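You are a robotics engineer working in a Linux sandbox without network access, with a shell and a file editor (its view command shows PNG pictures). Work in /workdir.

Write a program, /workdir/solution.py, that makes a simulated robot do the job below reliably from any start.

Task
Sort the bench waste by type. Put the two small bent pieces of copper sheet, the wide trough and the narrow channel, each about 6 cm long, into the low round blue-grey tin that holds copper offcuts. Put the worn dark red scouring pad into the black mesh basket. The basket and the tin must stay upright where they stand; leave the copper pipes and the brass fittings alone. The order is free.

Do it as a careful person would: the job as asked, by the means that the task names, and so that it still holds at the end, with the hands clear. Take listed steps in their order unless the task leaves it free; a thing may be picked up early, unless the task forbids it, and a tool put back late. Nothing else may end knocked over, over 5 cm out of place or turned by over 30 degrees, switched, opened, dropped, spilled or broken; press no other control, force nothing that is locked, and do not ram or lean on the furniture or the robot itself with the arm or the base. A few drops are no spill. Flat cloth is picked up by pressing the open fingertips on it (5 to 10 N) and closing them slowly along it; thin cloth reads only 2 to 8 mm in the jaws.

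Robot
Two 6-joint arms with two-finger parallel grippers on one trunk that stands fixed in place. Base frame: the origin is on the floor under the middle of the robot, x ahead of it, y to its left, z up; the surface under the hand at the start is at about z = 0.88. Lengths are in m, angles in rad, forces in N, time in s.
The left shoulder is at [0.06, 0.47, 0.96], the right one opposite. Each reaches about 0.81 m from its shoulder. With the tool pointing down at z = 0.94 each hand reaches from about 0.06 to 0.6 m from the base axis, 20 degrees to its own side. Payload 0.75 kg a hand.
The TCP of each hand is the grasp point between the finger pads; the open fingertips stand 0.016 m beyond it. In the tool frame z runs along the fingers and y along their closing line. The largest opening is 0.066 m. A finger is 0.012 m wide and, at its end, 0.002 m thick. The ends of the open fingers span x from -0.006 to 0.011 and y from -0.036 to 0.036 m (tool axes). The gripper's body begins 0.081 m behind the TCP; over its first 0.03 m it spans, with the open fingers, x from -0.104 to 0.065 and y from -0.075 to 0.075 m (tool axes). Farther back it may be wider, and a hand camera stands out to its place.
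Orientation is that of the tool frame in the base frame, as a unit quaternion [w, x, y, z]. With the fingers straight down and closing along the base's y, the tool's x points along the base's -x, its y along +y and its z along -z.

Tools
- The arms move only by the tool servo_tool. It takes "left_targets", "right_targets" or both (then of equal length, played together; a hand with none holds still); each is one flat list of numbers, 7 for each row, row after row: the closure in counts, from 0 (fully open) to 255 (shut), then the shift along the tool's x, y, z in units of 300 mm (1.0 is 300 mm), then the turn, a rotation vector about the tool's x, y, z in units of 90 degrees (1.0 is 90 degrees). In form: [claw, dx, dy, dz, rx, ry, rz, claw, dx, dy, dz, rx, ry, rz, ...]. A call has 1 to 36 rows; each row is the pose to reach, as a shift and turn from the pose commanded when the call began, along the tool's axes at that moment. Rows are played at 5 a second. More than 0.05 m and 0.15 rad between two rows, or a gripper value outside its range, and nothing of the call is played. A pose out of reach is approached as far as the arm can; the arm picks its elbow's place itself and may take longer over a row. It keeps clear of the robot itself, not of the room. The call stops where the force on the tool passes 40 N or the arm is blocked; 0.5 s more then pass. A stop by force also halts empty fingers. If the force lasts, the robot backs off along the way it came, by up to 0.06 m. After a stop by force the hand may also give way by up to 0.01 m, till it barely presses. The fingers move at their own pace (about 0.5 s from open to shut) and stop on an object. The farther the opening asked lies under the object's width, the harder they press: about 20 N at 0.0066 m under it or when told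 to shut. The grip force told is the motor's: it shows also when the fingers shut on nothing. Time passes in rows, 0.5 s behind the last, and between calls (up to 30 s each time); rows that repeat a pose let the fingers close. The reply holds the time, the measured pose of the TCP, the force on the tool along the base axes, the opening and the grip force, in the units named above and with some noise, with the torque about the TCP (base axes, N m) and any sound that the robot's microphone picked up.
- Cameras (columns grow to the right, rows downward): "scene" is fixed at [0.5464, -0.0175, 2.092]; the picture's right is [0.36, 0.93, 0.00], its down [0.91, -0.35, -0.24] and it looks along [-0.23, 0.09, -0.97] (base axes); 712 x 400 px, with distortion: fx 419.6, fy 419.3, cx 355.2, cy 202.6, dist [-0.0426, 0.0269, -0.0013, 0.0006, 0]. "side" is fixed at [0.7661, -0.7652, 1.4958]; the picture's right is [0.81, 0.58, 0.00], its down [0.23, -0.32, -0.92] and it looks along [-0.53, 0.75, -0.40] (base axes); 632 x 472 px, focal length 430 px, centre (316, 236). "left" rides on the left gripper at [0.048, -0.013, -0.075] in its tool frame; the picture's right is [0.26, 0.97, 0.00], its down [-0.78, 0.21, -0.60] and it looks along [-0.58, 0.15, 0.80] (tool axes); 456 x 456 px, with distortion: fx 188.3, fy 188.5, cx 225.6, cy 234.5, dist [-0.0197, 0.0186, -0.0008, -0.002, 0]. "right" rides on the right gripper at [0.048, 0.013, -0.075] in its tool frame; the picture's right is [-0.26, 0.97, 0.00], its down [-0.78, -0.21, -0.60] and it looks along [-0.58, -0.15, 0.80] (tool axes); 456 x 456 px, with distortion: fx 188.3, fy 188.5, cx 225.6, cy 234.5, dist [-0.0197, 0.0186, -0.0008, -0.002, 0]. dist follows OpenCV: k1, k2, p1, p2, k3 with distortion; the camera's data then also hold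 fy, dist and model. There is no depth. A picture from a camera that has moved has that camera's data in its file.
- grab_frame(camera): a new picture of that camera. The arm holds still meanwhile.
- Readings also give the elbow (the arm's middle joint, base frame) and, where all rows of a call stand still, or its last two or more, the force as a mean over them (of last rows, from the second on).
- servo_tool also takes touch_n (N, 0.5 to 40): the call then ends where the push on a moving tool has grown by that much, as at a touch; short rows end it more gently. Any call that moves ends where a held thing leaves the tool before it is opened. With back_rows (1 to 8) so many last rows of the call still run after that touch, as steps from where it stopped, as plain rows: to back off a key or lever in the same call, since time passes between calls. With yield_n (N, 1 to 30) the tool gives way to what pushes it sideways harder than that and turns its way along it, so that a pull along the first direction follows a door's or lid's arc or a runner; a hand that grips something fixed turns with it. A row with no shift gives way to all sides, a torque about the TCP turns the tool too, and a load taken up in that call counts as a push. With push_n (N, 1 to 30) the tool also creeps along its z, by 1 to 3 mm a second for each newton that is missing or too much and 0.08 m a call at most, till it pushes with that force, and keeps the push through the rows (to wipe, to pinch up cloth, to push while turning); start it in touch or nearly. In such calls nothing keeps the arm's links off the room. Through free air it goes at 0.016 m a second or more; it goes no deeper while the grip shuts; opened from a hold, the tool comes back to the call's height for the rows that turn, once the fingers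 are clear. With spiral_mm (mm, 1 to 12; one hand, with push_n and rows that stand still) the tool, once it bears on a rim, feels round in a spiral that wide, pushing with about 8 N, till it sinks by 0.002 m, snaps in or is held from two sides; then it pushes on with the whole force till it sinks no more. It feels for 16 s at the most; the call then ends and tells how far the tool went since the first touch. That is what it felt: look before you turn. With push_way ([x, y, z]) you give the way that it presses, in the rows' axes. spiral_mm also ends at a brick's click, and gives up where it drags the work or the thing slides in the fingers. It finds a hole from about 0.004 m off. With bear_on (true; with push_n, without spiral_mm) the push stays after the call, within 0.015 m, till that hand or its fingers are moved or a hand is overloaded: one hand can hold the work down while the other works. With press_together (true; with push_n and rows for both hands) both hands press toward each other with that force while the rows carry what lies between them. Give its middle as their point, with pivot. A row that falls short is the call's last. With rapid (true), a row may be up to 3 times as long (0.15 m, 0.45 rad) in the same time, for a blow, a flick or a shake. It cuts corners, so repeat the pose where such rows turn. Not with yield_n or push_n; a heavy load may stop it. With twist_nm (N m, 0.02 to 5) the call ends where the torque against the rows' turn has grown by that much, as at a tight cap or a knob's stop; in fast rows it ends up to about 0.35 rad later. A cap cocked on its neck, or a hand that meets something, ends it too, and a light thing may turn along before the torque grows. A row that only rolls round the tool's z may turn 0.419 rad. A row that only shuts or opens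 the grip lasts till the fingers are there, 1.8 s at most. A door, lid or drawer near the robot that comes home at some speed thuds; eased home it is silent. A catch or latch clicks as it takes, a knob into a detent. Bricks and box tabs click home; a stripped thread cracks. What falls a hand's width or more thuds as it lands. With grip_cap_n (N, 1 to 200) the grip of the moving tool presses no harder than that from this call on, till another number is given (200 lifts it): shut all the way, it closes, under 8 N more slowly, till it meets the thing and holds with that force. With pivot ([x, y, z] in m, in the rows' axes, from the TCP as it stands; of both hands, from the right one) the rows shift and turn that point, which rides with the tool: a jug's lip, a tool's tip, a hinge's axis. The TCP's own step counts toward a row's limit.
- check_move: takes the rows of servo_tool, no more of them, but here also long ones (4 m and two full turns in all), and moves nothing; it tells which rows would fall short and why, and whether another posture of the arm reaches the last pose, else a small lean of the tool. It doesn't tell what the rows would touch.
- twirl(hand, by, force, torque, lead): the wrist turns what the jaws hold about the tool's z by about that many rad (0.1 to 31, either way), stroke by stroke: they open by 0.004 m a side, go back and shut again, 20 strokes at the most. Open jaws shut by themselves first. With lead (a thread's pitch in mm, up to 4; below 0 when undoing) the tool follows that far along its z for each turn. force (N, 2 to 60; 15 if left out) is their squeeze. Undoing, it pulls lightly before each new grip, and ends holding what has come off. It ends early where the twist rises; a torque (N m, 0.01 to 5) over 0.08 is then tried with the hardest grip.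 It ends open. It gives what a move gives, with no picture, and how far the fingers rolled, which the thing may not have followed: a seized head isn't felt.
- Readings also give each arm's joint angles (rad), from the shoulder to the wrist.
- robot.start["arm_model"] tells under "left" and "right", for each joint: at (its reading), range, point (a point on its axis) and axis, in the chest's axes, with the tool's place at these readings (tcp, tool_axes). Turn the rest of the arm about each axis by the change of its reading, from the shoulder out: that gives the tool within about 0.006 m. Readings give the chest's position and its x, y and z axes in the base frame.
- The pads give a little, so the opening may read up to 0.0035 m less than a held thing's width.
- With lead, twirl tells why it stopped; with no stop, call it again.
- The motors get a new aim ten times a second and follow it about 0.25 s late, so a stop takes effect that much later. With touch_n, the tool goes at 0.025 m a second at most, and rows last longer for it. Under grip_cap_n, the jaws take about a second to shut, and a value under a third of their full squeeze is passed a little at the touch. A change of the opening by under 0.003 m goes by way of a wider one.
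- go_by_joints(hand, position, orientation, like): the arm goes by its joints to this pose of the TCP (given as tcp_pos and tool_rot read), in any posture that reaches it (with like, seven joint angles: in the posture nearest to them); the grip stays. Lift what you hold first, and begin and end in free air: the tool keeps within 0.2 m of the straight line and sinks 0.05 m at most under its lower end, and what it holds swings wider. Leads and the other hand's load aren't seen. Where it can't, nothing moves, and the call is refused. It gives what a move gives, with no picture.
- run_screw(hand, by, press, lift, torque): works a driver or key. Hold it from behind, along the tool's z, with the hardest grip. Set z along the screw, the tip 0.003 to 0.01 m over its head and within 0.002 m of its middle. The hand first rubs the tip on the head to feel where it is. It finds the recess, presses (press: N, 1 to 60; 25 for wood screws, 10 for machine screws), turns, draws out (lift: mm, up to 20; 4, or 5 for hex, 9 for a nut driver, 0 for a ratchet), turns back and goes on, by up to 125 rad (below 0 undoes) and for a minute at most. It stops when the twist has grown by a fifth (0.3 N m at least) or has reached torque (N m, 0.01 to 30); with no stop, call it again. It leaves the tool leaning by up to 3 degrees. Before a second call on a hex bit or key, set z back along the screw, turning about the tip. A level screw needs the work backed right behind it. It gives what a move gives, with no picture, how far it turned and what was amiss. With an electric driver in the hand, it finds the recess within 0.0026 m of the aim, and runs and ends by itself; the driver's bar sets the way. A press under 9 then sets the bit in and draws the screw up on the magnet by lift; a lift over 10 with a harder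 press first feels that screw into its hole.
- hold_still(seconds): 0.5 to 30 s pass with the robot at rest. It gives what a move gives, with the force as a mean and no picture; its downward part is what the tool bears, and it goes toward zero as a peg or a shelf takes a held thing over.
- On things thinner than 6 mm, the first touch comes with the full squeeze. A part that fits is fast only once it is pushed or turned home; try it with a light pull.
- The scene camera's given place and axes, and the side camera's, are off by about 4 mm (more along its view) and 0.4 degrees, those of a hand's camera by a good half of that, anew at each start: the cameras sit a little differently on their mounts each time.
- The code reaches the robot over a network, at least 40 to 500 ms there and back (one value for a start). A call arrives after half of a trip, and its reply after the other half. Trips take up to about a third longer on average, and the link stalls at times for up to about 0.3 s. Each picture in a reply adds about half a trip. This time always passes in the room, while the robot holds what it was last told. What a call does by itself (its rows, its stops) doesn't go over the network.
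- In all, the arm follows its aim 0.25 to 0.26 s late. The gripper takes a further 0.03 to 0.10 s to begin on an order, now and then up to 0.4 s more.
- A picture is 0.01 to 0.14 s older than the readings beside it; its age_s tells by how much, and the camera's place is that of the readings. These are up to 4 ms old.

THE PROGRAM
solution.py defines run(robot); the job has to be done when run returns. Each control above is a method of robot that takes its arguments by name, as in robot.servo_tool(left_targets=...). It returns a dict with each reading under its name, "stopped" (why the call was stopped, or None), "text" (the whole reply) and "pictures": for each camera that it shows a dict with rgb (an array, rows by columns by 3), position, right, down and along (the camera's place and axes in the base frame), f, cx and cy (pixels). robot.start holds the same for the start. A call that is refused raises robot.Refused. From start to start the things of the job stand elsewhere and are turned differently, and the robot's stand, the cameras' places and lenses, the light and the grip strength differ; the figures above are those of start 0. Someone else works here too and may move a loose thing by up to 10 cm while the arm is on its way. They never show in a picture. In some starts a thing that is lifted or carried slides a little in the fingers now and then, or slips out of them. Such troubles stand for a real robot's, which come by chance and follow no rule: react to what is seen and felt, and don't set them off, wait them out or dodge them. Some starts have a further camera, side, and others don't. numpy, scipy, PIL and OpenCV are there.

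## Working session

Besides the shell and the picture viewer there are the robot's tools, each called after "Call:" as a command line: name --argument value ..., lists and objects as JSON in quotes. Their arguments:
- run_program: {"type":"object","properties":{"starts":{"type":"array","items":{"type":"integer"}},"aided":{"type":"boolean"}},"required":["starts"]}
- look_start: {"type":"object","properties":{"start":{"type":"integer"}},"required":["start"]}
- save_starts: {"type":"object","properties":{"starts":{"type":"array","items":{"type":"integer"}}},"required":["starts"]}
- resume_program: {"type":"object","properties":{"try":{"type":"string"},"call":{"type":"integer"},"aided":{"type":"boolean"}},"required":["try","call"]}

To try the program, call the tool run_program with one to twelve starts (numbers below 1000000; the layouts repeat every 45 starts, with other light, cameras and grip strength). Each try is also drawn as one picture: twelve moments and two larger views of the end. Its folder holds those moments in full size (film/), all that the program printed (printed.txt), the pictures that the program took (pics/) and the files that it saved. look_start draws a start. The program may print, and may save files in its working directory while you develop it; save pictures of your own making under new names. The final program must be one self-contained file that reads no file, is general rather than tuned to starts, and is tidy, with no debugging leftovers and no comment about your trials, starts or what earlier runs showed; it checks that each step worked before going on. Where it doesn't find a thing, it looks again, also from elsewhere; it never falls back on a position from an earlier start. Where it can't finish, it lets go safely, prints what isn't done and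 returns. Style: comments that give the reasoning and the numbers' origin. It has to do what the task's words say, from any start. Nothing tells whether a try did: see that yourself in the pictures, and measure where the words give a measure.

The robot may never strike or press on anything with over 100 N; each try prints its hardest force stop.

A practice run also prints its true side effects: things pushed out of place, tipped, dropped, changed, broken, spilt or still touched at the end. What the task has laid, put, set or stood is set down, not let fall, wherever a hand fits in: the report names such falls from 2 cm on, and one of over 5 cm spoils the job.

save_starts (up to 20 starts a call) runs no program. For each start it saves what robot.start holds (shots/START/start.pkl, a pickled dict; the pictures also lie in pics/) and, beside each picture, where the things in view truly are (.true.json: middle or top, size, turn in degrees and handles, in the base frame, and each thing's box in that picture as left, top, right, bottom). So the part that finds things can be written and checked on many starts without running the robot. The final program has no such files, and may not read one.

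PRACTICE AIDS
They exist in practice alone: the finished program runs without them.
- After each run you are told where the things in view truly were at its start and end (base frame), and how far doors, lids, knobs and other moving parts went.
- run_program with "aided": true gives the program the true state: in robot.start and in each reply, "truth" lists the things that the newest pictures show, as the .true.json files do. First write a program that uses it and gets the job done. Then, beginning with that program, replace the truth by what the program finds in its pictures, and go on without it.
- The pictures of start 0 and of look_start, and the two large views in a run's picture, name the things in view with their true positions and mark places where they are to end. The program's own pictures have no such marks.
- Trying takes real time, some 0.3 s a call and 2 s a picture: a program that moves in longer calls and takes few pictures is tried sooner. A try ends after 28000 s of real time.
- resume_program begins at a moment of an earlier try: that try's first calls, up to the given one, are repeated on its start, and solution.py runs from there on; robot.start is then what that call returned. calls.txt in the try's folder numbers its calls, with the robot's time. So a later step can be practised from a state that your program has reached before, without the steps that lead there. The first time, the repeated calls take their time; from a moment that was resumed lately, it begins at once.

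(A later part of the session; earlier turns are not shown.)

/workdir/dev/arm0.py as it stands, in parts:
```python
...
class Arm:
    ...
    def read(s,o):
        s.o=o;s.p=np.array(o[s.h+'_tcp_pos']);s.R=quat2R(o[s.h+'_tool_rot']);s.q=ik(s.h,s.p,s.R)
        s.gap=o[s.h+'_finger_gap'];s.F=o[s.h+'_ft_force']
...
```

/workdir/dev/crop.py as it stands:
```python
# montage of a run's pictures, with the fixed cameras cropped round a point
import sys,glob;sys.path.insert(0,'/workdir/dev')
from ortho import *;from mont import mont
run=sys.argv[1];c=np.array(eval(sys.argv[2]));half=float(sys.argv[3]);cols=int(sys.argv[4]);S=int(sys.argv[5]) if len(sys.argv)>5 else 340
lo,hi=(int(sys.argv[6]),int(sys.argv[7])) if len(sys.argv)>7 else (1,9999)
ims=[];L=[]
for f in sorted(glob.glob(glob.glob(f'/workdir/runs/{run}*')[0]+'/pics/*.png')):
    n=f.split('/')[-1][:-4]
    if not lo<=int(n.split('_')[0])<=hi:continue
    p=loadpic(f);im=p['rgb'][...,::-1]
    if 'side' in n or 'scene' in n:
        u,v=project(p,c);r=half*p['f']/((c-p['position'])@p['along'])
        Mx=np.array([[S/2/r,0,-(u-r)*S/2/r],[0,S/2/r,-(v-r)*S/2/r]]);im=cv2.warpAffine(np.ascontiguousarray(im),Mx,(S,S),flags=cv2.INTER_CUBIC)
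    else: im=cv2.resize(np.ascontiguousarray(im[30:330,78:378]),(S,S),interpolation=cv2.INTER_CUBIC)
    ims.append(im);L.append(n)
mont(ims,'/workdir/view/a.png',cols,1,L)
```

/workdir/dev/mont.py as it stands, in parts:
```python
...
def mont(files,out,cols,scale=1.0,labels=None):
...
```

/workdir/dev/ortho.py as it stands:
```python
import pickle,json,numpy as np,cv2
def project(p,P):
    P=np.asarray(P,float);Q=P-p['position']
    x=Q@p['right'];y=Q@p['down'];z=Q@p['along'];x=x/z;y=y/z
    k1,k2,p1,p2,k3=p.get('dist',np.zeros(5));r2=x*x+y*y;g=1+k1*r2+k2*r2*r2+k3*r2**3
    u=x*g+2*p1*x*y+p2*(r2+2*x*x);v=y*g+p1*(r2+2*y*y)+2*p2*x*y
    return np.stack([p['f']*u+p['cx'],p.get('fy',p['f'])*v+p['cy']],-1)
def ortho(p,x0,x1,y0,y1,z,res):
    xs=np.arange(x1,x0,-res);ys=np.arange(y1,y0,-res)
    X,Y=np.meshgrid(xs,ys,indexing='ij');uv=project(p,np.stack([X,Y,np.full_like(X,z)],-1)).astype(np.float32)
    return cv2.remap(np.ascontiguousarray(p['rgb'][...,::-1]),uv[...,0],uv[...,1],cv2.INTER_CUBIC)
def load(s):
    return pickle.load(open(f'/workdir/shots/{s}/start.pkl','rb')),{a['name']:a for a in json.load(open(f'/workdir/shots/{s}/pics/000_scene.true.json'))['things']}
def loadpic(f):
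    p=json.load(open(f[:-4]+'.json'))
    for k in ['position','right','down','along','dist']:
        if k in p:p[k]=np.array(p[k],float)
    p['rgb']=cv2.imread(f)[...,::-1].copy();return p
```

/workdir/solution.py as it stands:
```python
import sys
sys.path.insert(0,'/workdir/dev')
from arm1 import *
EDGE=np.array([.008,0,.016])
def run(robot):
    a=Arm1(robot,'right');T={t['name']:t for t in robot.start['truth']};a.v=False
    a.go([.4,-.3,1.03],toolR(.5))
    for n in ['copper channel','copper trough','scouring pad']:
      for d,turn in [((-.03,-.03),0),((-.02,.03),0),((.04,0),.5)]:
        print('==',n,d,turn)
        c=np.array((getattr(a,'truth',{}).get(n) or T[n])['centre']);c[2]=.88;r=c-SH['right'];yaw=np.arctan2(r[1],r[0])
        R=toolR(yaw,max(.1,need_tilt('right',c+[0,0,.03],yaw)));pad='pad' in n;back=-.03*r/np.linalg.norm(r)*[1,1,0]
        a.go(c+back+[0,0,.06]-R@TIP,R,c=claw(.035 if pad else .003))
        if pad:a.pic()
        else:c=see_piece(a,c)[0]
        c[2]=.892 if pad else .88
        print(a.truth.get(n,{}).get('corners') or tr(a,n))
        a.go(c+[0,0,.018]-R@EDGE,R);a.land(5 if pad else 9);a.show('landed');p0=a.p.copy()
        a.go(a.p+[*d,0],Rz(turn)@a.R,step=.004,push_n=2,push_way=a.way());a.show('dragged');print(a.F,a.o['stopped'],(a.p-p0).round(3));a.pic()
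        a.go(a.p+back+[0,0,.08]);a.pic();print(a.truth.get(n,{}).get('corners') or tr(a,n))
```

View /workdir/view/a.png

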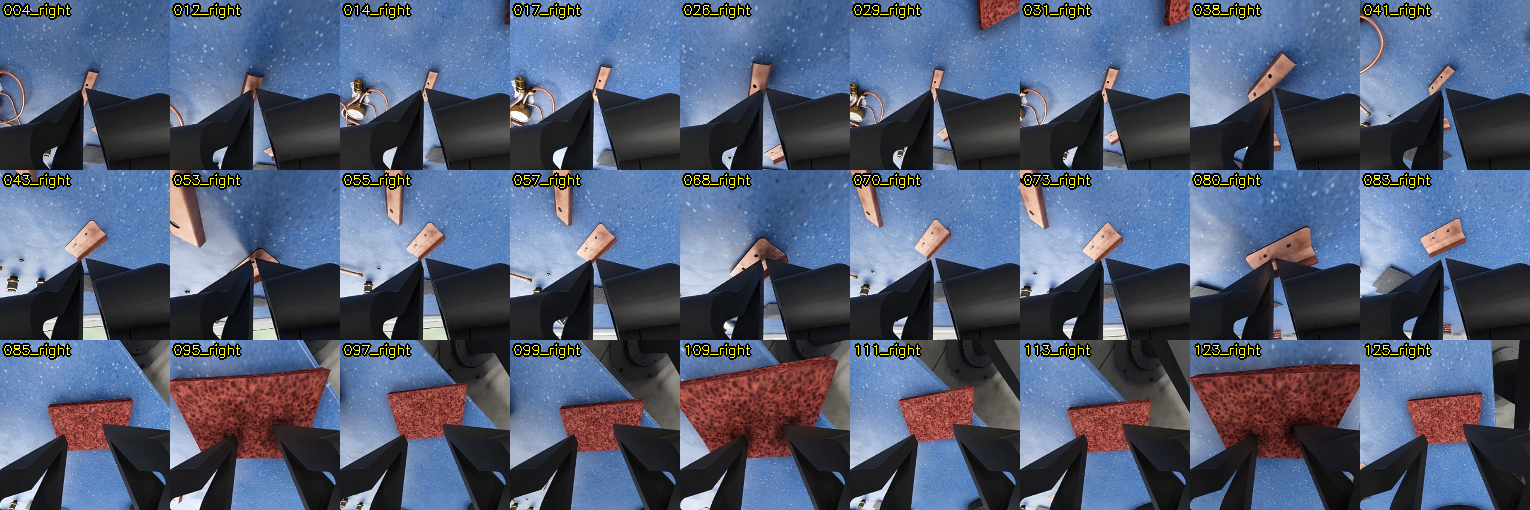

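```bash
cd /workdir; cat > dev/col.py <<'E'
import sys;sys.path.insert(0,'/workdir/dev')
from ortho import *
def f(v):
    b,g,r=np.log(np.asarray(v,float)+8);return '%5.2f %5.2f %3.0f'%(r-b,r-g,np.max(v))
print('   bench | bench p95 | plate | trough | channel | pad | boiler | tin | basket   (log R/B, log R/G, max)')
for s in range(35):
    st,T=load(s);p=st['pictures']['scene']
    im=ortho(p,.25,.62,-.3,.3,.88,.003).reshape(-1,3).astype(float);a=np.log(im[:,2]+8)-np.log(im[:,0]+8)
    o='%2d '%s+f(np.median(im,0))+' | %.2f'%np.percentile(a[a<-.05],90)
    o+=' | '+f(np.median(ortho(p,.0,.1,-.2,.2,.85,.003).reshape(-1,3),0))
    for n,h in [('copper trough',.008),('copper channel',.004),('scouring pad',.02),('copper boiler plate',.04),('waste paper basket',.05)]:
        if n not in T:o+=' |   -            ';continue
        c=T[n]['centre'];o+=' | '+f(np.median(ortho(p,c[0]-h,c[0]+h,c[1]-h,c[1]+h,.884,.001).reshape(-1,3),0))
    print(o)
E
python3 dev/col.py
```

```text
   bench | bench p95 | plate | trough | channel | pad | boiler | tin | basket   (log R/B, log R/G, max)
 0 -0.43 -0.17 200 | -0.22 |  0.04  0.04  99 |  0.18  0.11 247 |  0.26  0.16 242 |  0.81  0.72 181 |  0.64  0.38 188 |  0.10  0.07 109
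 1 -0.51 -0.22 155 | -0.38 |  0.06  0.02  76 |  0.36  0.30 159 | -0.09  0.05 134 |  0.91  0.78 138 |  0.76  0.41 137 |  0.12  0.05  71
 2 -0.50 -0.20 173 | -0.35 |  0.03  0.01  65 |  0.39  0.26 228 |  0.37  0.25 226 |  0.86  0.77 148 |  0.68  0.42 112 |  0.10  0.06  66
 3 -0.60 -0.28 139 | -0.43 |  0.06  0.01  77 |  0.45  0.28 191 |  0.44  0.29 173 |  0.86  0.75 132 |  0.75  0.41 127 |  0.10  0.03  58
 4 -0.51 -0.21 181 | -0.41 |  0.11  0.06 107 |  0.43  0.34 197 |  0.16  0.17 157 |  0.92  0.77 167 |  0.76  0.43 118 |  0.15  0.09  84
 5 -0.59 -0.31 215 | -0.41 | -0.07 -0.04  97 |  0.19  0.15 216 | -0.31 -0.10 166 |  0.66  0.61 175 |  0.54  0.31 169 | -0.05 -0.03  97
 6 -0.51 -0.23 177 | -0.34 |  0.02  0.02  92 |  0.34  0.22 211 |  0.38  0.25 195 |  0.81  0.70 162 |  0.66  0.39 167 |  0.09  0.06  85
 7 -0.62 -0.29 186 | -0.40 | -0.07 -0.04  82 |  0.20  0.16 218 |  0.10  0.13 176 |  0.77  0.71 141 |  0.60  0.35 153 | -0.01 -0.01  71
 8 -0.65 -0.32 135 | -0.45 | -0.02 -0.02  54 |  0.41  0.28 158 | -0.56 -0.26 123 |  0.89  0.77 119 |  0.74  0.41 118 |  0.05  0.02  53
 9 -0.52 -0.25 190 | -0.42 |  0.06  0.02  92 |  0.29  0.18 230 |  0.29  0.25 168 |  0.85  0.71 175 |  0.70  0.39 162 |  0.09  0.04  84
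10 -0.43 -0.19 162 | -0.31 |  0.08  0.03  85 |  0.37  0.22 222 |  0.35  0.28 186 |  0.94  0.79 159 |  0.78  0.44 121 |  0.15  0.07  84
11 -0.56 -0.24 149 | -0.42 |  0.02  0.02  96 |  0.37  0.25 218 |  0.47  0.33 183 |  0.86  0.77 143 |  0.71  0.40 159 |  0.07  0.04  70
12 -0.59 -0.27 158 | -0.47 |  0.01  0.00  68 |  0.41  0.27 202 |  0.37  0.26 190 |  0.88  0.78 127 |  0.65  0.39  97 |  0.07  0.03  53
13 -0.41 -0.12 142 | -0.21 |  0.00  0.00  88 |  0.34  0.22 243 |  0.38  0.26 224 |  0.83  0.74 155 |  0.00  0.00   0 |  0.04  0.02  91
14 -0.63 -0.29 156 | -0.41 | -0.08 -0.04  71 |  0.35  0.26 183 |  0.17  0.21 131 |  0.80  0.72 134 |  0.66  0.38 125 |  0.00  0.00  57
15 -0.54 -0.21 155 | -0.47 | -0.04  0.01  85 |  0.28  0.24 194 | -0.54 -0.22 144 |  0.81  0.77 152 |  0.68  0.41 163 |  0.02  0.04  84
16 -0.57 -0.26 185 | -0.42 |  0.02  0.04  90 | -0.46 -0.17 154 | -0.09  0.02 113 |  0.84  0.74 181 |  0.73  0.45 156 |  0.08  0.07  78
17 -0.46 -0.21 172 | -0.32 |  0.07  0.04  77 |  0.37  0.24 218 | -0.30 -0.11 162 |  0.87  0.74 154 |  0.75  0.42 162 |  0.14  0.05  87
18 -0.41 -0.15 115 | -0.25 | -0.03 -0.02  90 |  0.44  0.31 186 |  0.39  0.28 183 |  0.84  0.75 136 |  0.00  0.00   0 |  0.03  0.00  69
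19 -0.49 -0.22 155 | -0.26 | -0.04 -0.02  99 |  0.27  0.19 198 |  0.32  0.22 185 |  0.80  0.72 146 |  0.64  0.37 149 |  0.02  0.01  80
20 -0.67 -0.34 185 | -0.54 |  0.01 -0.01  74 |  0.32  0.24 205 | -0.27 -0.07 134 |  0.82  0.72 158 |  0.67  0.38 148 |  0.05  0.02  55
21 -0.52 -0.23 152 | -0.38 |  0.05  0.03  73 |  0.35  0.23 221 | -0.22 -0.01 129 |  0.90  0.78 140 |  0.75  0.41 143 |  0.10  0.05  75
22 -0.51 -0.24 162 | -0.39 |  0.03  0.00  88 |  0.46  0.29 203 |  0.43  0.26 208 |  0.90  0.77 135 |  0.73  0.41 139 |  0.09  0.03  61
23 -0.48 -0.19 151 | -0.37 |  0.09  0.06  75 |  0.32  0.27 193 | -0.27 -0.07 134 |  0.94  0.83 136 |  0.78  0.46 130 |  0.13  0.08  59
24 -0.58 -0.25 156 | -0.36 |  0.01  0.01  67 |  0.39  0.26 182 |  0.18  0.18 167 |  0.80  0.74 128 |  0.70  0.41 129 |  0.06  0.04  64
25 -0.67 -0.32 143 | -0.08 | -0.13 -0.10  60 |  0.30  0.20 151 |  0.21  0.16 134 |  0.75  0.68 109 |  0.57  0.33 102 | -0.08 -0.07  67
26 -0.55 -0.24 187 | -0.42 |  0.01  0.01  88 |  0.32  0.23 217 |  0.37  0.27 202 |  0.84  0.73 173 |  0.67  0.40 155 |  0.07  0.05  81
27 -0.65 -0.32 168 | -0.47 |  0.01  0.00  63 |  0.41  0.26 203 |  0.27  0.22 170 |  0.90  0.78 144 |  0.76  0.41 146 |  0.09  0.03  60
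28 -0.63 -0.29 161 | -0.43 | -0.05 -0.04  79 |  0.36  0.24 211 |  0.34  0.23 205 |  0.80  0.74 128 |  0.68  0.38 128 |  0.00 -0.02  51
29 -0.62 -0.30 194 | -0.46 | -0.02 -0.01  75 |  0.33  0.21 218 |  0.39  0.25 206 |  0.80  0.70 177 |  0.65  0.37 136 |  0.03  0.03  55
30 -0.46 -0.20 198 | -0.31 | -0.03 -0.03 110 |  0.21  0.13 245 |  0.27  0.17 231 |  0.76  0.68 169 |  0.59  0.34 192 |  0.02  0.00 114
31 -0.46 -0.22 201 | -0.35 | -0.01 -0.03  90 |  0.31  0.25 198 | -0.22 -0.08 135 |  0.78  0.64 190 |  0.66  0.34 189 |  0.03 -0.01 119
32 -0.55 -0.25 154 | -0.46 | -0.01  0.00  92 |  0.43  0.30 195 |  0.39  0.27 214 |  0.86  0.76 148 |  0.69  0.39 154 |  0.04  0.01  77
33 -0.51 -0.22 181 | -0.35 |  0.07  0.04  94 |  0.40  0.25 246 |  0.44  0.28 223 |  0.90  0.77 165 |  0.76  0.43 155 |  0.12  0.07  70
34 -0.45 -0.15 164 | -0.33 |  0.07  0.06  81 |  0.43  0.30 214 |  0.42  0.30 209 |  0.90  0.80 154 |  0.75  0.45 159 |  0.12  0.09  87
```

```bash
cd /workdir; python3 - <<'E'
import sys;sys.path.insert(0,'/workdir/dev')
from ortho import *;from mont import mont
ims=[];L=[]
for s in range(35):
    st,T=load(s);c=T['scrap tin']['centre'];ims.append(ortho(st['pictures']['scene'],c[0]-.07,c[0]+.07,c[1]-.07,c[1]+.07,.925,.001));L.append(str(s))
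mont(ims,'/workdir/view/a.png',9,1.1,L)
E
ls runs/011_start1/pics runs/010_start12/pics | head -60 | tr '\n' ' '
```

```text
runs/010_start12/pics: 000_left.json 000_left.png 000_right.json 000_right.png 000_scene.json 000_scene.png 000_side.json 000_side.png 003_right.json 003_right.png  runs/011_start1/pics: 000_left.json 000_left.png 000_right.json 000_right.png 000_scene.json 000_scene.png 000_side.json 000_side.png 003_right.json 003_right.png 025_right.json 025_right.png 030_right.json 030_right.png 033_right.json 033_right.png 035_right.json 035_right.png 038_right.json 038_right.png 040_right.json 040_right.png 045_right.json 045_right.png 048_right.json 048_right.png 050_right.json 050_right.png 
```

View /workdir/view/a.png

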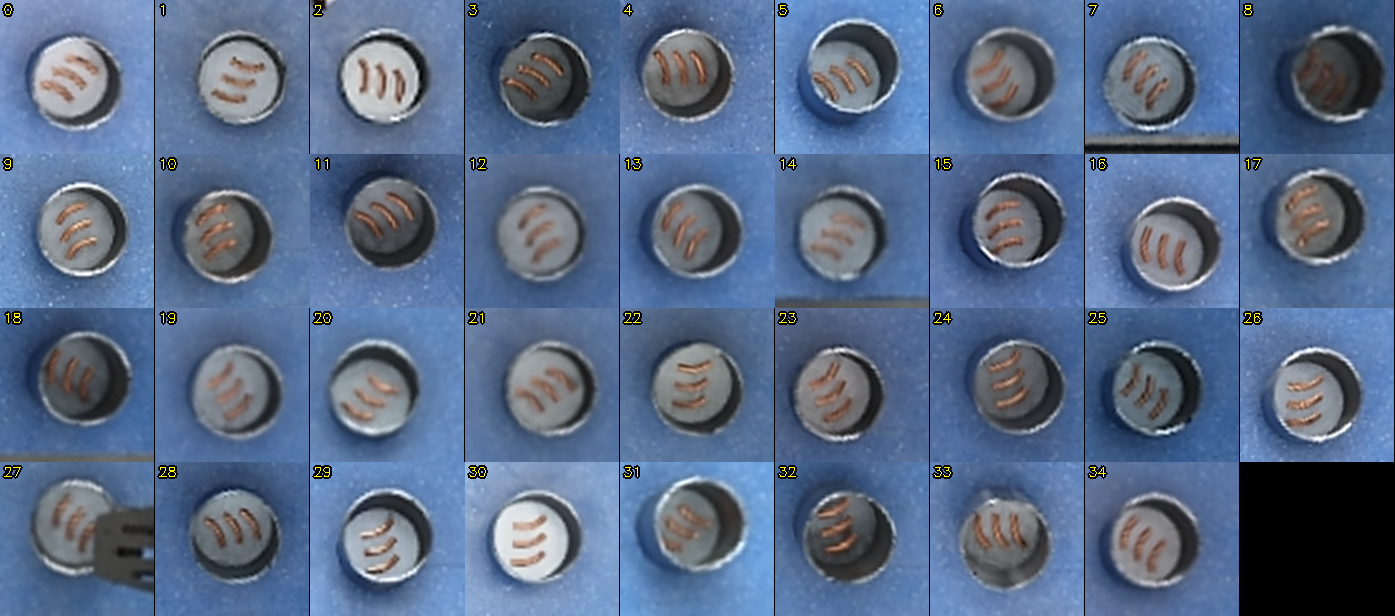

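```bash
cd /workdir; cat runs/009_start8/solution.py; cut -c1-170 runs/009_start8/printed.txt | head -70; ls runs/009_start8/pics | grep png | tr '\n' ' '
```

```text
import sys
sys.path.insert(0,'/workdir/dev')
from arm0 import *
def run(robot):
    a=Arm(robot,'right');T={t['name']:t for t in robot.start['truth']}
    for n in ['copper channel','copper trough']:
        print('==',n);a.v=False
        c=np.array(T[n]['centre']);c[2]=.88;r=c-SH['right'];yaw=np.arctan2(r[1],r[0])
        R=toolR(yaw,need_tilt('right',c+[0,0,.06],yaw));a.go(c+[0,0,.09],R,c=0);c,y2,w=see_piece(a,c)
        t=need_tilt('right',c,y2);print('rel',np.degrees(y2-yaw).round(),'tilt',t and np.degrees(t))
        if t is not None and t<.6:
            R=toolR(y2,t);a.go(c+[0,0,.05]-R@TIP,R,c=claw(w+.02));c,y2,w=see_piece(a,c);R=toolR(y2,t);a.v=True
            a.go(c+[0,0,.02]-R@TIP,R)
            a.go(c+[0,0,-.012]-R@TIP,R,step=.004,touch_n=3);resync(a);a.pic()
            a.grip([int(x) for x in np.linspace(a.c,255,5)]+[255]*2);resync(a);a.pic()
            a.go(a.p+[0,0,.05],R,step=.01);resync(a);a.pic();a.pic('side');print(tr(a,n))
            a.go(c+[0,0,.003]-R@TIP,R,step=.01);resync(a);a.grip([claw(w+.015)]*2);a.go(a.p+[0,0,.06],R)
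            c,y2,w=see_piece(a,c)
        R=toolR(yaw,max(.2,need_tilt('right',c,yaw)));a.go(c+[0,0,.05]-R@TIP,R,c=claw(.003));a.v=True
        a.go(c+[0,0,.02]-R@TIP,R);a.go(c+[0,0,-.012]-R@TIP,R,step=.004,touch_n=3);resync(a);a.pic();print(tr(a,n))
        a.go(a.p-.06*np.array([np.cos(yaw),np.sin(yaw),0.05]),R,step=.006);resync(a);a.pic();print(tr(a,n))
        a.go(a.p+[0,0,.06],R)
== copper channel
  piece seen [ 0.4756 -0.1883  0.88  ] 0.0562 0.0161
rel 1.0 tilt 0.0
  piece seen [ 0.4757 -0.1876  0.88  ] 0.0561 0.0159
  8.6 r go [ 0.4773 -0.1859  0.9147] [-0.4  0.2 -1.3] lead [-5 -3  6  5 -8 -8] F [2.8, 3.3, 6.5] g 0.0361 0.0 
 10.9 r go [ 0.4772 -0.1871  0.896 ] [-0.5 -1.  12. ] lead [ -4  15  21   6 -39  -8] F [-2.5, -0.1, -1.9] g 0.0359 0.1 stopped in row 7 (right hand): the force on the too
 14.4 r grip [ 0.4756 -0.1897  0.8965]  lead [  3  -1   4  -1 -19   7] F [-2.8, -2.7, 1.6] g 0.0148 33.3 
 17.1 r go [ 0.4767 -0.1887  0.9561] [1.1 1.  9.6] lead [  3 -41  14  -1 -22  11] F [-1.9, -1.1, -9.6] g 0.0147 32.6 
([0.478, -0.184, 0.944], -159.0, 9)
 20.4 r go [ 0.4784 -0.188   0.907 ] [ 0.7 -1.9  8. ] lead [  6  12  12   1 -21  11] F [3.8, 1.9, 6.3] g 0.0147 33.1 
 21.9 r grip [ 0.4775 -0.1882  0.9034]  lead [  5   6  10   0 -21  11] F [-9.5, -5.2, 0.6] g 0.0304 0.0 
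 23.7 r go [ 0.4784 -0.1868  0.9719] [0.9 1.4 8.5] lead [  4 -45  18   0 -23  11] F [-1.5, -1.0, -8.0] g 0.0304 0.1 
  piece seen [ 0.4865 -0.1907  0.88  ] 0.0562 0.0159
 25.6 r go [ 0.4866 -0.1919  0.9544] [ 0.7 -0.8  8.2] lead [  0 -38  34   1 -43   6] F [18.7, 12.9, 2.0] g 0.0033 0.0 
 26.9 r go [ 0.4868 -0.192   0.9253] [ 0.9 -0.9  9.1] lead [  4   9  21  -1 -30   6] F [3.5, 1.8, 7.3] g 0.0033 0.2 
 29.9 r go [ 0.4857 -0.1926  0.9035] [-0.2 -1.5 19.3] lead [  7  25  31  -4 -60  10] F [-9.7, -7.2, -3.3] g 0.0033 0.0 stopped in row 11 (right hand): the force on the to
([0.481, -0.186, 0.884], -162.0, 0)
 33.6 r go [ 0.4369 -0.2257  0.9073] [0.4 1.3 6.8] lead [ -5 -24  16   3 -21  -4] F [15.1, 11.1, -1.3] g 0.0033 0.0 
([0.481, -0.186, 0.884], -162.0, 1)
 35.9 r go [ 0.4389 -0.2254  0.9752] [2.  0.3 7.9] lead [ -2 -28   2   2  -9   1] F [-0.1, 0.0, -10.5] g 0.0033 0.0 
== copper trough
  piece seen [ 0.4777 -0.0953  0.88  ] 0.0557 0.0253
rel 42.0 tilt 5.0
  piece seen [ 0.4781 -0.0934  0.88  ] 0.055 0.0262
 43.6 r go [ 0.48   -0.0925  0.9237] [ 1.8 -0.2  7.5] lead [ -1   0  28   3 -26  -7] F [6.2, 3.4, 6.6] g 0.0451 0.0 
 45.1 r go [ 0.4789 -0.093   0.9238] [ 0.7 -0.7 39.6] lead [   1   16  108    7 -129  -12] F [-19.5, -16.9, -5.9] g 0.0451 0.0 stopped in row 2 (right hand): the force on
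 48.8 r grip [ 0.48   -0.0923  0.9294]  lead [  0  -6  30   0 -24   0] F [-12.7, -11.4, -2.1] g 0.0 26.5 
 51.5 r go [ 0.4807 -0.0912  0.9911] [ 0.7  1.1 11.7] lead [ -1   0  19   2 -12   8] F [-25.6, -21.9, -10.9] g 0.0 25.7 
([0.472, -0.089, 0.884], 20.0, 27)
 55.6 r go [ 0.4816 -0.0906  0.9109] [ 3.4  1.7 11.7] lead [  3  -1  36  -2 -25   2] F [4.4, 4.5, 6.4] g 0.0 25.7 
 57.1 r grip [ 0.481  -0.0905  0.9091]  lead [  2   1  28   0 -18   3] F [4.0, 3.1, 4.9] g 0.0413 0.1 
 59.0 r go [ 0.4826 -0.0893  0.9815] [ 1.6  1.2 12.4] lead [  3  -1  22  -4 -13  10] F [-25.1, -21.6, -9.8] g 0.0413 0.0 
  piece seen [ 0.4786 -0.0939  0.88  ] 0.0559 0.0263
 62.1 r go [ 0.4813 -0.0945  0.9553] [ 3.2 -0.1  9.1] lead [  8 -37  23  -9 -15  12] F [22.7, 18.0, 3.2] g 0.0028 0.1 
 63.3 r go [ 0.4807 -0.0933  0.9262] [ 2.6  1.1 10. ] lead [  7   6  24  -8 -18  11] F [5.1, 3.4, 6.7] g 0.0028 0.2 
 64.7 r go [ 0.4789 -0.0938  0.9239] [ 0.8  0.6 39.7] lead [   6   33   80   -5 -110    7] F [-9.0, -8.7, -4.3] g 0.0028 0.1 stopped in row 2 (right hand): the force on t
([0.472, -0.089, 0.884], 20.0, 27)
 68.5 r go [ 0.4338 -0.1332  0.9306] [-1.   1.3  9.7] lead [ -4 -16   1  -1  -3  -3] F [15.6, 14.5, 1.2] g 0.0028 0.1 
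([0.472, -0.089, 0.884], 20.0, 27)
 70.6 r go [ 0.433  -0.1342  1.0004] [-0.8 -1.   9.8] lead [ -3 -14 -24  -1  14  -1] F [0.0, 0.2, -8.9] g 0.0028 0.0 
000_left.png 000_right.png 000_scene.png 000_side.png 002_right.png 005_right.png 009_right.png 011_right.png 014_right.png 015_side.png 020_right.png 025_right.png 027_right.png 031_right.png 034_right.png 037_right.png 040_right.png 042_right.png 043_side.png 048_right.png 053_right.png 056_right.png 
```

```bash
cd /workdir; python3 dev/crop.py 009_start8 "[0.35,-0.04,0.94]" 0.14 7 215
```

```text
(no output)
```

View /workdir/view/a.png

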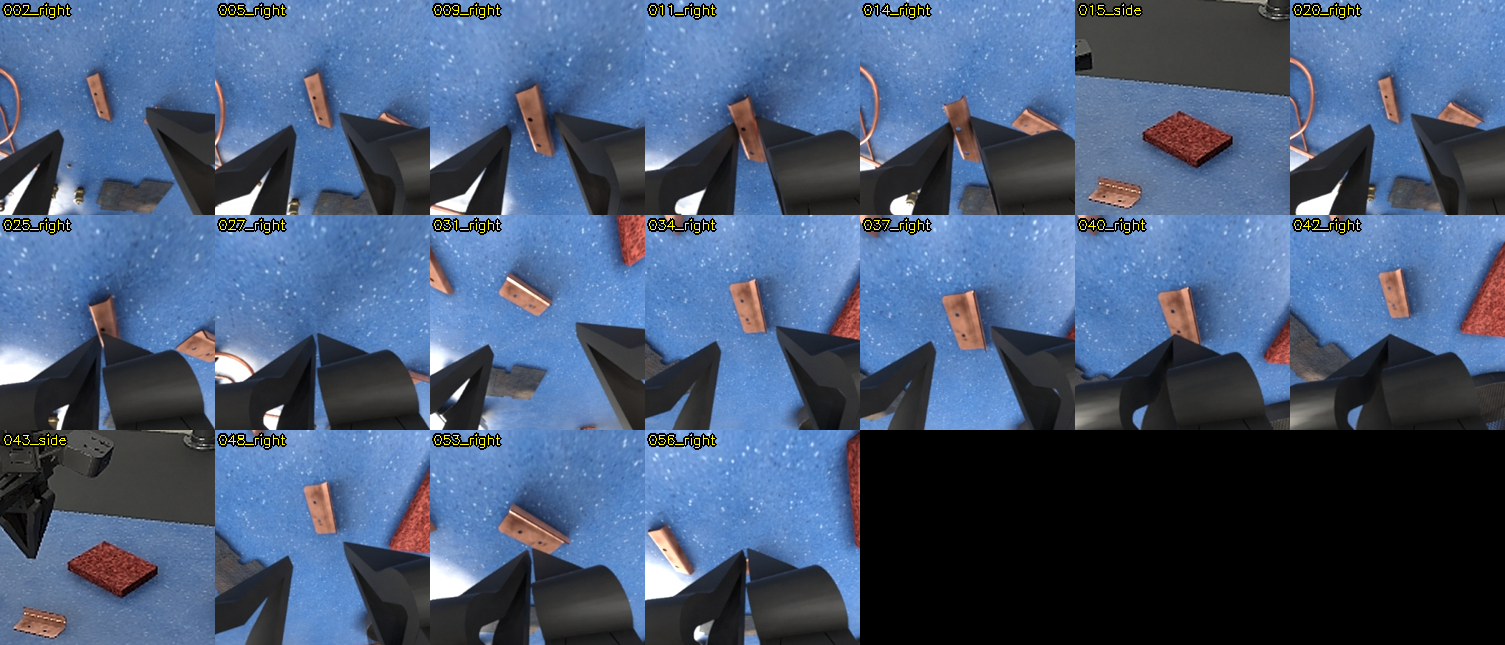

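```bash
cd /workdir; cat runs/008_start0/solution.py; cut -c1-170 runs/008_start0/printed.txt | head -50;  python3 dev/crop.py 008 "[0.35,-0.1,0.94]" 0.14 7 215
```

```text
import sys
sys.path.insert(0,'/workdir/dev')
from arm0 import *
def run(robot):
    a=Arm(robot,'right');a.truth={t['name']:t for t in robot.start['truth']}
    c=np.array(a.truth['scouring pad']['centre']);c[2]=.886
    a.go(c+[0.02,0.02,.11],toolR(.9),c=0);c,e=see_pad(a,c);f=np.cross(UP,e)
    rad=c-SH['right'];rad[2]=0
    su,sv=max([(1,1),(1,-1),(-1,1),(-1,-1)],key=lambda s:(s[0]*e+s[1]*f)@rad)
    d=(su*e+sv*f)/2**.5;corner=c-su*.051*e-sv*.036*f
    yaw=np.arctan2(d[1],d[0]);R=toolR(yaw,np.radians(45));g=corner+.027*d;g[2]=.88;g=g-R@TIP
    a.go(g+[0,0,.06],R);a.go(g+[0,0,.03],R);a.pic();a.go(g+[0,0,.01],R);a.go(g+[0,0,-.006],R);a.pic()
    a.grip([int(x) for x in np.linspace(20,255,8)]+[255]*2);a.pic();a.pic('side')
    a.go(a.p+[0,0,.07],R,step=.01);resync(a);a.pic('side');print(a.truth['scouring pad'])
    a.go(a.p+[0,0,.06],toolR(yaw));resync(a);a.pic();a.pic('side');P=a.truth['scouring pad'];print(P)
    low=min(x[2] for x in P['corners'])
    a.go(a.p+[0,0,.886-low]);a.pic('side');print(a.truth['scouring pad'])
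    a.grip([200,150,100,100,100]);a.pic('side');print(a.truth['scouring pad'])
    a.go(a.p+[0,0,.06])
  5.2 r go [ 0.3494 -0.071   0.9984] [-2.6  2.   2.4] lead [ -5   3 -15   1   7 -10] F [-11.1, -16.3, -6.9] g 0.0659 0.1 
  pad seen [ 0.3253 -0.0927  0.886 ] 0.1045 0.0722
  8.4 r go [ 0.2873 -0.1216  0.9499] [-2.8 -0.4 -3.2] lead [  0 -26   2  -6  -4  12] F [4.9, 13.7, -3.7] g 0.0659 0.1 
  9.7 r go [ 0.2874 -0.1219  0.9236] [-2.7 -0.7  0.5] lead [-4  6  0 -3 -4  6] F [-1.8, 2.1, 6.9] g 0.0659 0.0 
 11.4 r go [ 0.2886 -0.1224  0.9041] [-1.5 -1.2  1. ] lead [-2  7  0 -4 -2  8] F [-2.2, 2.3, 6.0] g 0.0659 0.1 
 12.4 r go [ 0.2903 -0.1211  0.8956] [0.2 0.1 8.5] lead [ 1 22  0 -1 -3 18] F [-5.1, -5.5, 17.8] g 0.0659 0.1 
 15.0 r grip [ 0.2952 -0.1263  0.8952]  lead [  9  21  -4  13 -20   7] F [-0.5, 0.4, -1.1] g 0.0391 0.1 stopped in row 4 (right hand): the force on the tool passed its li
 18.5 r go [ 0.2996 -0.1298  0.9771] [ 4.4 -3.5 11.9] lead [  2  -2 -12  28 -15 -10] F [0.9, 2.3, -10.3] g 0.0028 19.7 
{'name': 'scouring pad', 'centre': [0.341, -0.104, 0.947], 'corners': [[0.394, -0.097, 0.92], [0.362, -0.05, 0.958], [0.291, -0.117, 0.969], [0.317, -0.158, 0.94]], 'top_
 21.6 r go [ 0.301  -0.1339  1.0531] [ 1.4 -4.1 16. ] lead [ -6  33 -10  28   2  -8] F [-9.5, -11.3, -7.3] g 0.0028 20.0 
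{'name': 'scouring pad', 'centre': [0.319, -0.137, 0.996], 'corners': [[0.347, -0.147, 0.944], [0.339, -0.086, 0.974], [0.29, -0.134, 1.039], [0.299, -0.185, 1.023]], 'to
 24.0 r go [ 0.3016 -0.1357  1.0005] [ 0.6 -1.8  5.4] lead [  0  11  13  20 -19  -1] F [5.3, 8.9, 4.8] g 0.0027 20.0 
{'name': 'scouring pad', 'centre': [0.321, -0.137, 0.942], 'corners': [[0.35, -0.136, 0.897], [0.34, -0.085, 0.922], [0.291, -0.136, 0.985], [0.302, -0.187, 0.968]], 'top
 27.0 r grip [ 0.302  -0.1361  0.9983]  lead [ 1 12  4 20 -9 -6] F [5.2, 7.8, 2.3] g 0.0398 0.0 
{'name': 'scouring pad', 'centre': [0.281, -0.15, 0.886], 'corners': [[0.323, -0.107, 0.886], [0.255, -0.096, 0.886], [0.24, -0.193, 0.886], [0.307, -0.205, 0.886]], 'top
 29.1 r go [ 0.3004 -0.1382  1.0697] [-1.6 -2.1 11.4] lead [ 2 -5 -5 18 -6 -8] F [1.9, 0.5, -8.0] g 0.0398 0.1 
```

View /workdir/view/a.png

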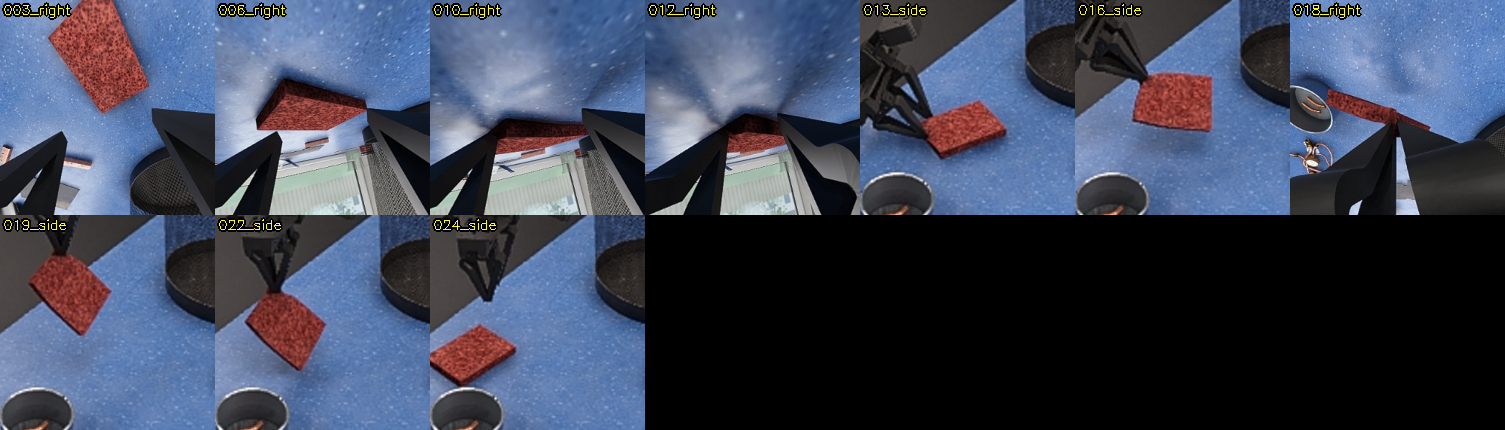

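```bash
mkdir -p /workdir/dev/src; cd /workdir/dev/src; cat > a_head.py <<'E'
"""Sort the bench waste: both bent copper pieces into the tin, the scouring pad into the basket.

The job is a loop: survey the bench from above with the arms out of the way, move one thing a
step toward its place, survey again. So a thing that slipped or was moved is simply found anew.
Only the right arm reaches into the tin and only the left into the basket; a thing which that
arm cannot grip where it lies is first slid over the bench under the fingertips.
Lengths are in m and angles in rad, in the base frame unless said otherwise.
"""
from dataclasses import dataclass, replace

import cv2
import numpy as np
from scipy.spatial.transform import Rotation

UP = np.array([0.0, 0.0, 1.0])
BENCH = 0.88

# Measured sizes of the things: length, width and height.
SIZES = {"pad": (0.104, 0.072, 0.012), "trough": (0.056, 0.027, 0.010),
         "channel": (0.056, 0.015, 0.008)}
TIN_RADIUS, TIN_TOP = 0.042, BENCH + 0.045
OFFCUT_TOP = BENCH + 0.011
BASKET_FOOT, BASKET_RIM, BASKET_TOP = 0.105, 0.126, BENCH + 0.29
CLUTTER_HEIGHT = 0.035  # the valves, the tallest things within reach besides tin and basket


class Setback(Exception):
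    """A step did not work; the bench is surveyed again."""


@dataclass
class Thing:
    name: str
    centre: np.ndarray  # on the bench's surface
    angle: float        # of its long side
    score: float = 1.0  # how well it matched in the picture, 1 at best


def ramp(value, low, high):
    return np.clip((value - low) / (high - low), 0.0, 1.0)


def level(angle):
    """Level unit vectors at these headings."""
    return np.stack([np.cos(angle), np.sin(angle), np.zeros_like(angle)], -1)


def apart(a, b):
    """Level distance."""
    return np.hypot(a[..., 0] - b[..., 0], a[..., 1] - b[..., 1])


def combinations(*choices):
    return [grid.ravel() for grid in np.meshgrid(*choices, indexing="ij")]


E
cat > b_vision.py <<'E'
# ---------------------------------------------------------------------------------- seeing

def project(picture, points):
    """Pixel columns and rows of points; -1 for those far outside the field of view."""
    ray = points - np.asarray(picture["position"])
    depth = np.maximum(ray @ picture["along"], 1e-6)
    x, y = ray @ picture["right"] / depth, ray @ picture["down"] / depth
    k1, k2, p1, p2, k3 = picture.get("dist", np.zeros(5))
    r2 = np.minimum(x * x + y * y, 3.0)  # beyond 60 degrees the lens model is void
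    gain = 1 + k1 * r2 + k2 * r2 ** 2 + k3 * r2 ** 3
    u = x * gain + 2 * p1 * x * y + p2 * (r2 + 2 * x * x)
    v = y * gain + 2 * p2 * x * y + p1 * (r2 + 2 * y * y)
    column = np.where(r2 < 3.0, picture["f"] * u + picture["cx"], -1)
    row = np.where(r2 < 3.0, picture.get("fy", picture["f"]) * v + picture["cy"], -1)
    return column.astype(np.float32), row.astype(np.float32)


def tints(rgb):
    """Warmth (log red/blue), redness (log red/green) and brightness.

    Ratios hardly change with the light; the 8 counts added calm the grain in dark places.
    """
    log = np.log(rgb.astype(np.float32) + 8)
    return log[..., 0] - log[..., 2], log[..., 0] - log[..., 1], rgb.max(-1).astype(np.float32)


class View:
    """A picture redrawn to scale on a plane, with maps (0 to 1) of what each cell looks like.

    With the colour cast taken out, the blue bench has a warmth of -0.2 (in a sheen) to -0.7,
    grey has 0 and copper 0.2 to 0.45. Copper's redness is under 0.35, the pad's over 0.6.
    """

    def __init__(self, picture, middle, half, step, axes=np.eye(3)):
        self.step = step
        u, v = self.cells(half)
        self.points = middle + u[..., None] * axes[:, 0] + v[..., None] * axes[:, 1]
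        image = np.ascontiguousarray(picture["rgb"])
        column, row = project(picture, self.points)
        self.seen = ((column >= 0) & (column <= image.shape[1] - 1)
                     & (row >= 0) & (row <= image.shape[0] - 1))
        warmth, redness, self.light = tints(cv2.remap(image, column, row, cv2.INTER_LINEAR))

        # The robot is dark grey and shows in every picture, which gives the cast.
        all_warmth, all_redness, all_light = tints(image[::3, ::3])
        grey = (abs(all_warmth) < 0.2) & (abs(all_redness) < 0.13) & (all_light < 125)
        if grey.any():
            warmth -= np.median(all_warmth[grey])
            redness -= np.median(all_redness[grey])

        # The sheen varies over the bench, so each cell is compared with the blue around it.
        blue = (self.seen & (warmth < -0.15)).astype(np.float32)
        bench = (self.blur(warmth * blue, 0.04) - 0.004) / (self.blur(blue, 0.04) + 0.01)
        self.foreign = ramp(1 - warmth / bench, 0.25, 0.7) * self.seen
        self.red = ramp(redness, 0.35, 0.55) * self.seen
        self.copper = ramp(warmth, 0.03, 0.17) * (1 - ramp(redness, 0.45, 0.6)) * self.seen
        self.dark = self.foreign * (1 - ramp(warmth, 0.1, 0.2)) * (1 - ramp(self.light, 125, 160))

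    def cells(self, half):
        rows, columns = np.ceil(np.broadcast_to(half, 2) / self.step)
        return np.mgrid[-rows:rows + 1, -columns:columns + 1] * self.step

    def blur(self, values, sigma):
        return cv2.GaussianBlur(values.astype(np.float32), (0, 0), sigma / self.step)

    @staticmethod
    def mean(values, stencil):
        """The mean of the values under the stencil, for every place of the stencil."""
        stencil = stencil.astype(np.float32)
        return cv2.filter2D(values.astype(np.float32), -1, stencil / stencil.sum(),
                            borderType=cv2.BORDER_CONSTANT)

    def fit(self, inside, outside, depth, a, b):
        """How well a shape is filled with `inside` while a 1 cm band round it lacks `outside`.

        depth is the distance beyond its outline; a and b tell its four sides apart. The worst
        side counts extra, so that the end of a handle or a plate's corner does not pass.
        """
        band = (depth > 0.002) & (depth < 0.012)
        sides = [self.mean(outside, band & side) for side in (a > abs(b), -a > abs(b),
                                                              b > abs(a), -b > abs(a))]
        filled = self.mean(inside, ramp(-depth, -self.step / 2, self.step / 2))
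        return filled - 0.6 * np.mean(sides, 0) - 0.4 * np.max(sides, 0)

    def discs(self, inside, outside, radius):
        u, v = self.cells(radius + 0.012)
        return self.fit(inside, outside, np.hypot(u, v) - radius, u, v)

    def rectangles(self, inside, outside, name, angles):
        """For every cell, the best score of that thing's outline and the angle it has then."""
        length, width = SIZES[name][:2]
        u, v = self.cells(np.hypot(length, width) / 2 + 0.017)
        scores = []
        for angle in angles:
            a, b = u * np.cos(angle) + v * np.sin(angle), v * np.cos(angle) - u * np.sin(angle)
            depth = np.maximum(abs(a) - length / 2, abs(b) - width / 2)
            scores.append(self.fit(inside, outside, depth, a / length, b / width))
        return np.max(scores, 0), angles[np.argmax(scores, 0)]

    def peak(self, score, allowed=True):
        """The best cell; the blur finds the middle of a flat top."""
        smooth = np.where(allowed, self.blur(score, 0.002), -np.inf)
        return np.unravel_index(np.argmax(smooth), smooth.shape)

    def on_bench(self, cell):
        return np.append(self.points[cell][:2], BENCH)

    def find(self, names, allowed, outside):
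        """The best match of any of these things, as many times as there are names."""
        inside = self.red if names == ["pad"] else np.minimum(
            self.foreign, 2 * self.blur(self.copper, 0.003))
        angles = np.radians(np.arange(0, 180, 10 if self.step > 0.002 else 5))
        fits = {name: self.rectangles(inside, outside, name, angles) for name in names}
        things = []
        for _ in names:
            matches = []
            for name, (score, angle) in fits.items():
                cell = self.peak(score, allowed)
                matches.append(Thing(name, self.on_bench(cell), angle[cell], score[cell]))
            things.append(max(matches, key=lambda thing: thing.score))
            allowed = allowed & (apart(self.points, things[-1].centre) > 0.025)
        return things


def whole_bench(picture, height):
    """All that the two arms can reach, in cells about as fine as the overhead camera's pixels."""
    return View(picture, np.array([0.48, 0.05, height]), (0.36, 0.7), 0.0025)


def find_basket(picture):
    """The basket's dark floor tells where it is; the thin rim, which matters, is fitted near it."""
    view = whole_bench(picture, BENCH + 0.02)
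    score = view.discs(view.dark, view.foreign, BASKET_FOOT + 0.003)
    cell = view.peak(score)
    if score[cell] < 0.2:
        return None
    view = View(picture, view.on_bench(cell) + (BASKET_TOP - BENCH) * UP, 0.19, 0.002)
    light = np.log(view.light + 8)
    u, v = view.cells(BASKET_RIM + 0.006)
    score = view.mean(np.clip(view.blur(light, 0.008) - light, -0.2, 0.2) * view.seen,
                      abs(np.hypot(u, v) - BASKET_RIM) < 0.004)
    return view.on_bench(view.peak(score, np.hypot(*view.cells(0.19)) < 0.03))


def find_tin(view, outside):
    """The tin is a grey disc with some copper in it; the view lies in the plane of its rim."""
    u, v = view.cells(TIN_RADIUS)
    offcuts = view.mean(view.copper, np.hypot(u, v) < 0.8 * TIN_RADIUS)
    score = view.discs(view.foreign * (1 - view.red), outside, TIN_RADIUS)
    score -= 0.3 * (1 - ramp(offcuts, 0.0, 0.05))
    cell = view.peak(score)
    return view.on_bench(cell), score[cell]


E
cat > ../tv.py <<'E'
import sys,time;sys.path.insert(0,'/workdir/dev')
from ortho import load
exec(open('/workdir/dev/src/a_head.py').read()+open('/workdir/dev/src/b_vision.py').read())
for s in range(35):
    st,T=load(s);p=st['pictures']['scene'];t0=time.time()
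    C={k:np.array(T[n]['centre']) for k,n in dict(pad='scouring pad',trough='copper trough',channel='copper channel',tin='scrap tin',basket='waste paper basket').items()}
    b=find_basket(p);o='%2d b%4.0f'%(s,-1 if b is None else 1000*apart(b,C['basket']))
    v=whole_bench(p,TIN_TOP);t,sc=find_tin(v,v.foreign);o+=' tin %3.0f %.2f'%(1000*apart(t,C['tin']),sc)
    m=apart(v.points,C['tin'])>.06;v.foreign=v.foreign*m;t2,sc=find_tin(v,v.foreign);o+=' (%.2f)'%sc
    v=whole_bench(p,BENCH+.006);al=v.seen&(apart(v.points,t)>.05)
    th=v.find(['pad'],al,v.red)[0];o+=' pad %3.0f %.2f'%(1000*apart(th.centre,C['pad']),th.score)
    o+=' (%.2f)'%v.find(['pad'],al&(apart(v.points,C['pad'])>.12),v.red)[0].score
    ths=v.find(['trough','channel'],al,v.foreign)
    for th in ths:
        o+=' %s %3.0f %.2f'%(th.name[:2],1000*apart(th.centre,C[th.name]),th.score);al=al&(apart(v.points,th.centre)>.04)
    th=v.find(['trough','channel'],al,v.foreign)[0];o+=' (%.2f %s %s)'%(th.score,th.name[:2],th.centre[:2].round(2))
    print(o,'%.1fs'%(time.time()-t0))
E
python3 ../tv.py
```

```text
Still running in the background as job /tmp/bash_jobs.1000/61eef43035de (pid 2388).
```

```bash
cat /tmp/bash_jobs.1000/61eef43035de/stdout; top -bn1 | head -12
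```

```text
top - 18:26:47 up  1:18,  0 users,  load average: 1.06, 0.90, 0.50
Tasks: 75 total, 3 running, 72 sleep, 0 d-sleep, 0 stopped, 0 zombie
%Cpu(s): 50.0 us,  2.4 sy,  0.0 ni, 47.6 id,  0.0 wa,  0.0 hi,  0.0 si,  0.0 st 
MiB Mem :   3987.2 total,   3711.5 free,    339.9 used,    119.5 buff/cache     
MiB Swap:      0.0 total,      0.0 free,      0.0 used.   3647.3 avail Mem 

  PID USER      PR  NI    VIRT    RES    SHR S  %CPU  %MEM     TIME+ COMMAND
 2394 agent     20   0  582452 122872  47084 R  96.8   3.0   9:34.46 python3.13
 2416 agent     20   0    8484   5556   3300 R   4.8   0.1   0:00.02 top
    1 root      10 -10   62280  11264   9164 S   0.0   0.3   0:11.74 process_a+
    2 root      20   0       0      0      0 S   0.0   0.0   0:00.00 kthreadd
    3 root      20   0       0      0      0 S   0.0   0.0   0:00.00 pool_work+
```

```bash
kill -- -$(cat /tmp/bash_jobs.1000/61eef43035de/pid); cd /workdir/dev; cat > /tmp/p.py <<'E'
import cv2,numpy as np,time,scipy.fft as F
a=np.random.rand(289,561).astype(np.float32);k=np.random.rand(41,41).astype(np.float32)
def T(n,f,r=5):
    t=time.time()
    for i in range(r):f()
    print(n,round((time.time()-t)/r*1000,1),'ms')
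T('filter2D',lambda:cv2.filter2D(a,-1,k,borderType=0))
T('rfft2',lambda:F.rfft2(a,(336,600)))
A=F.rfft2(a,(336,600));T('irfft2',lambda:F.irfft2(A))
T('box',lambda:cv2.blur(a,(21,9)))
M=cv2.getRotationMatrix2D((280,140),30,1);T('warp',lambda:cv2.warpAffine(a,M,(600,600)))
T('gauss',lambda:cv2.GaussianBlur(a,(0,0),16))
T('max',lambda:np.max([a,a,a,a],0))
x=np.random.rand(10000,85,3).astype(np.float32);T('hypot',lambda:np.hypot(x[...,0],x[...,1]))
T('sqrt',lambda:np.sqrt(x[...,0]**2+x[...,1]**2))
R=np.random.rand(10000,3,3);P=np.random.rand(3,85);T('matmul',lambda:R@P);T('matmul2',lambda:R.reshape(-1,3)@P);T('mm3',lambda:R@R)
print(cv2.getNumThreads())
E
python3 /tmp/p.py; lscpu | head -20
```

```text
filter2D 60.3 ms
rfft2 1.8 ms
irfft2 2.6 ms
box 1.3 ms
warp 3.4 ms
gauss 7.5 ms
max 1.3 ms
hypot 10.1 ms
sqrt 5.1 ms
matmul 6.0 ms
matmul2 4.1 ms
mm3 0.9 ms
2bash: lscpu: command not found
```

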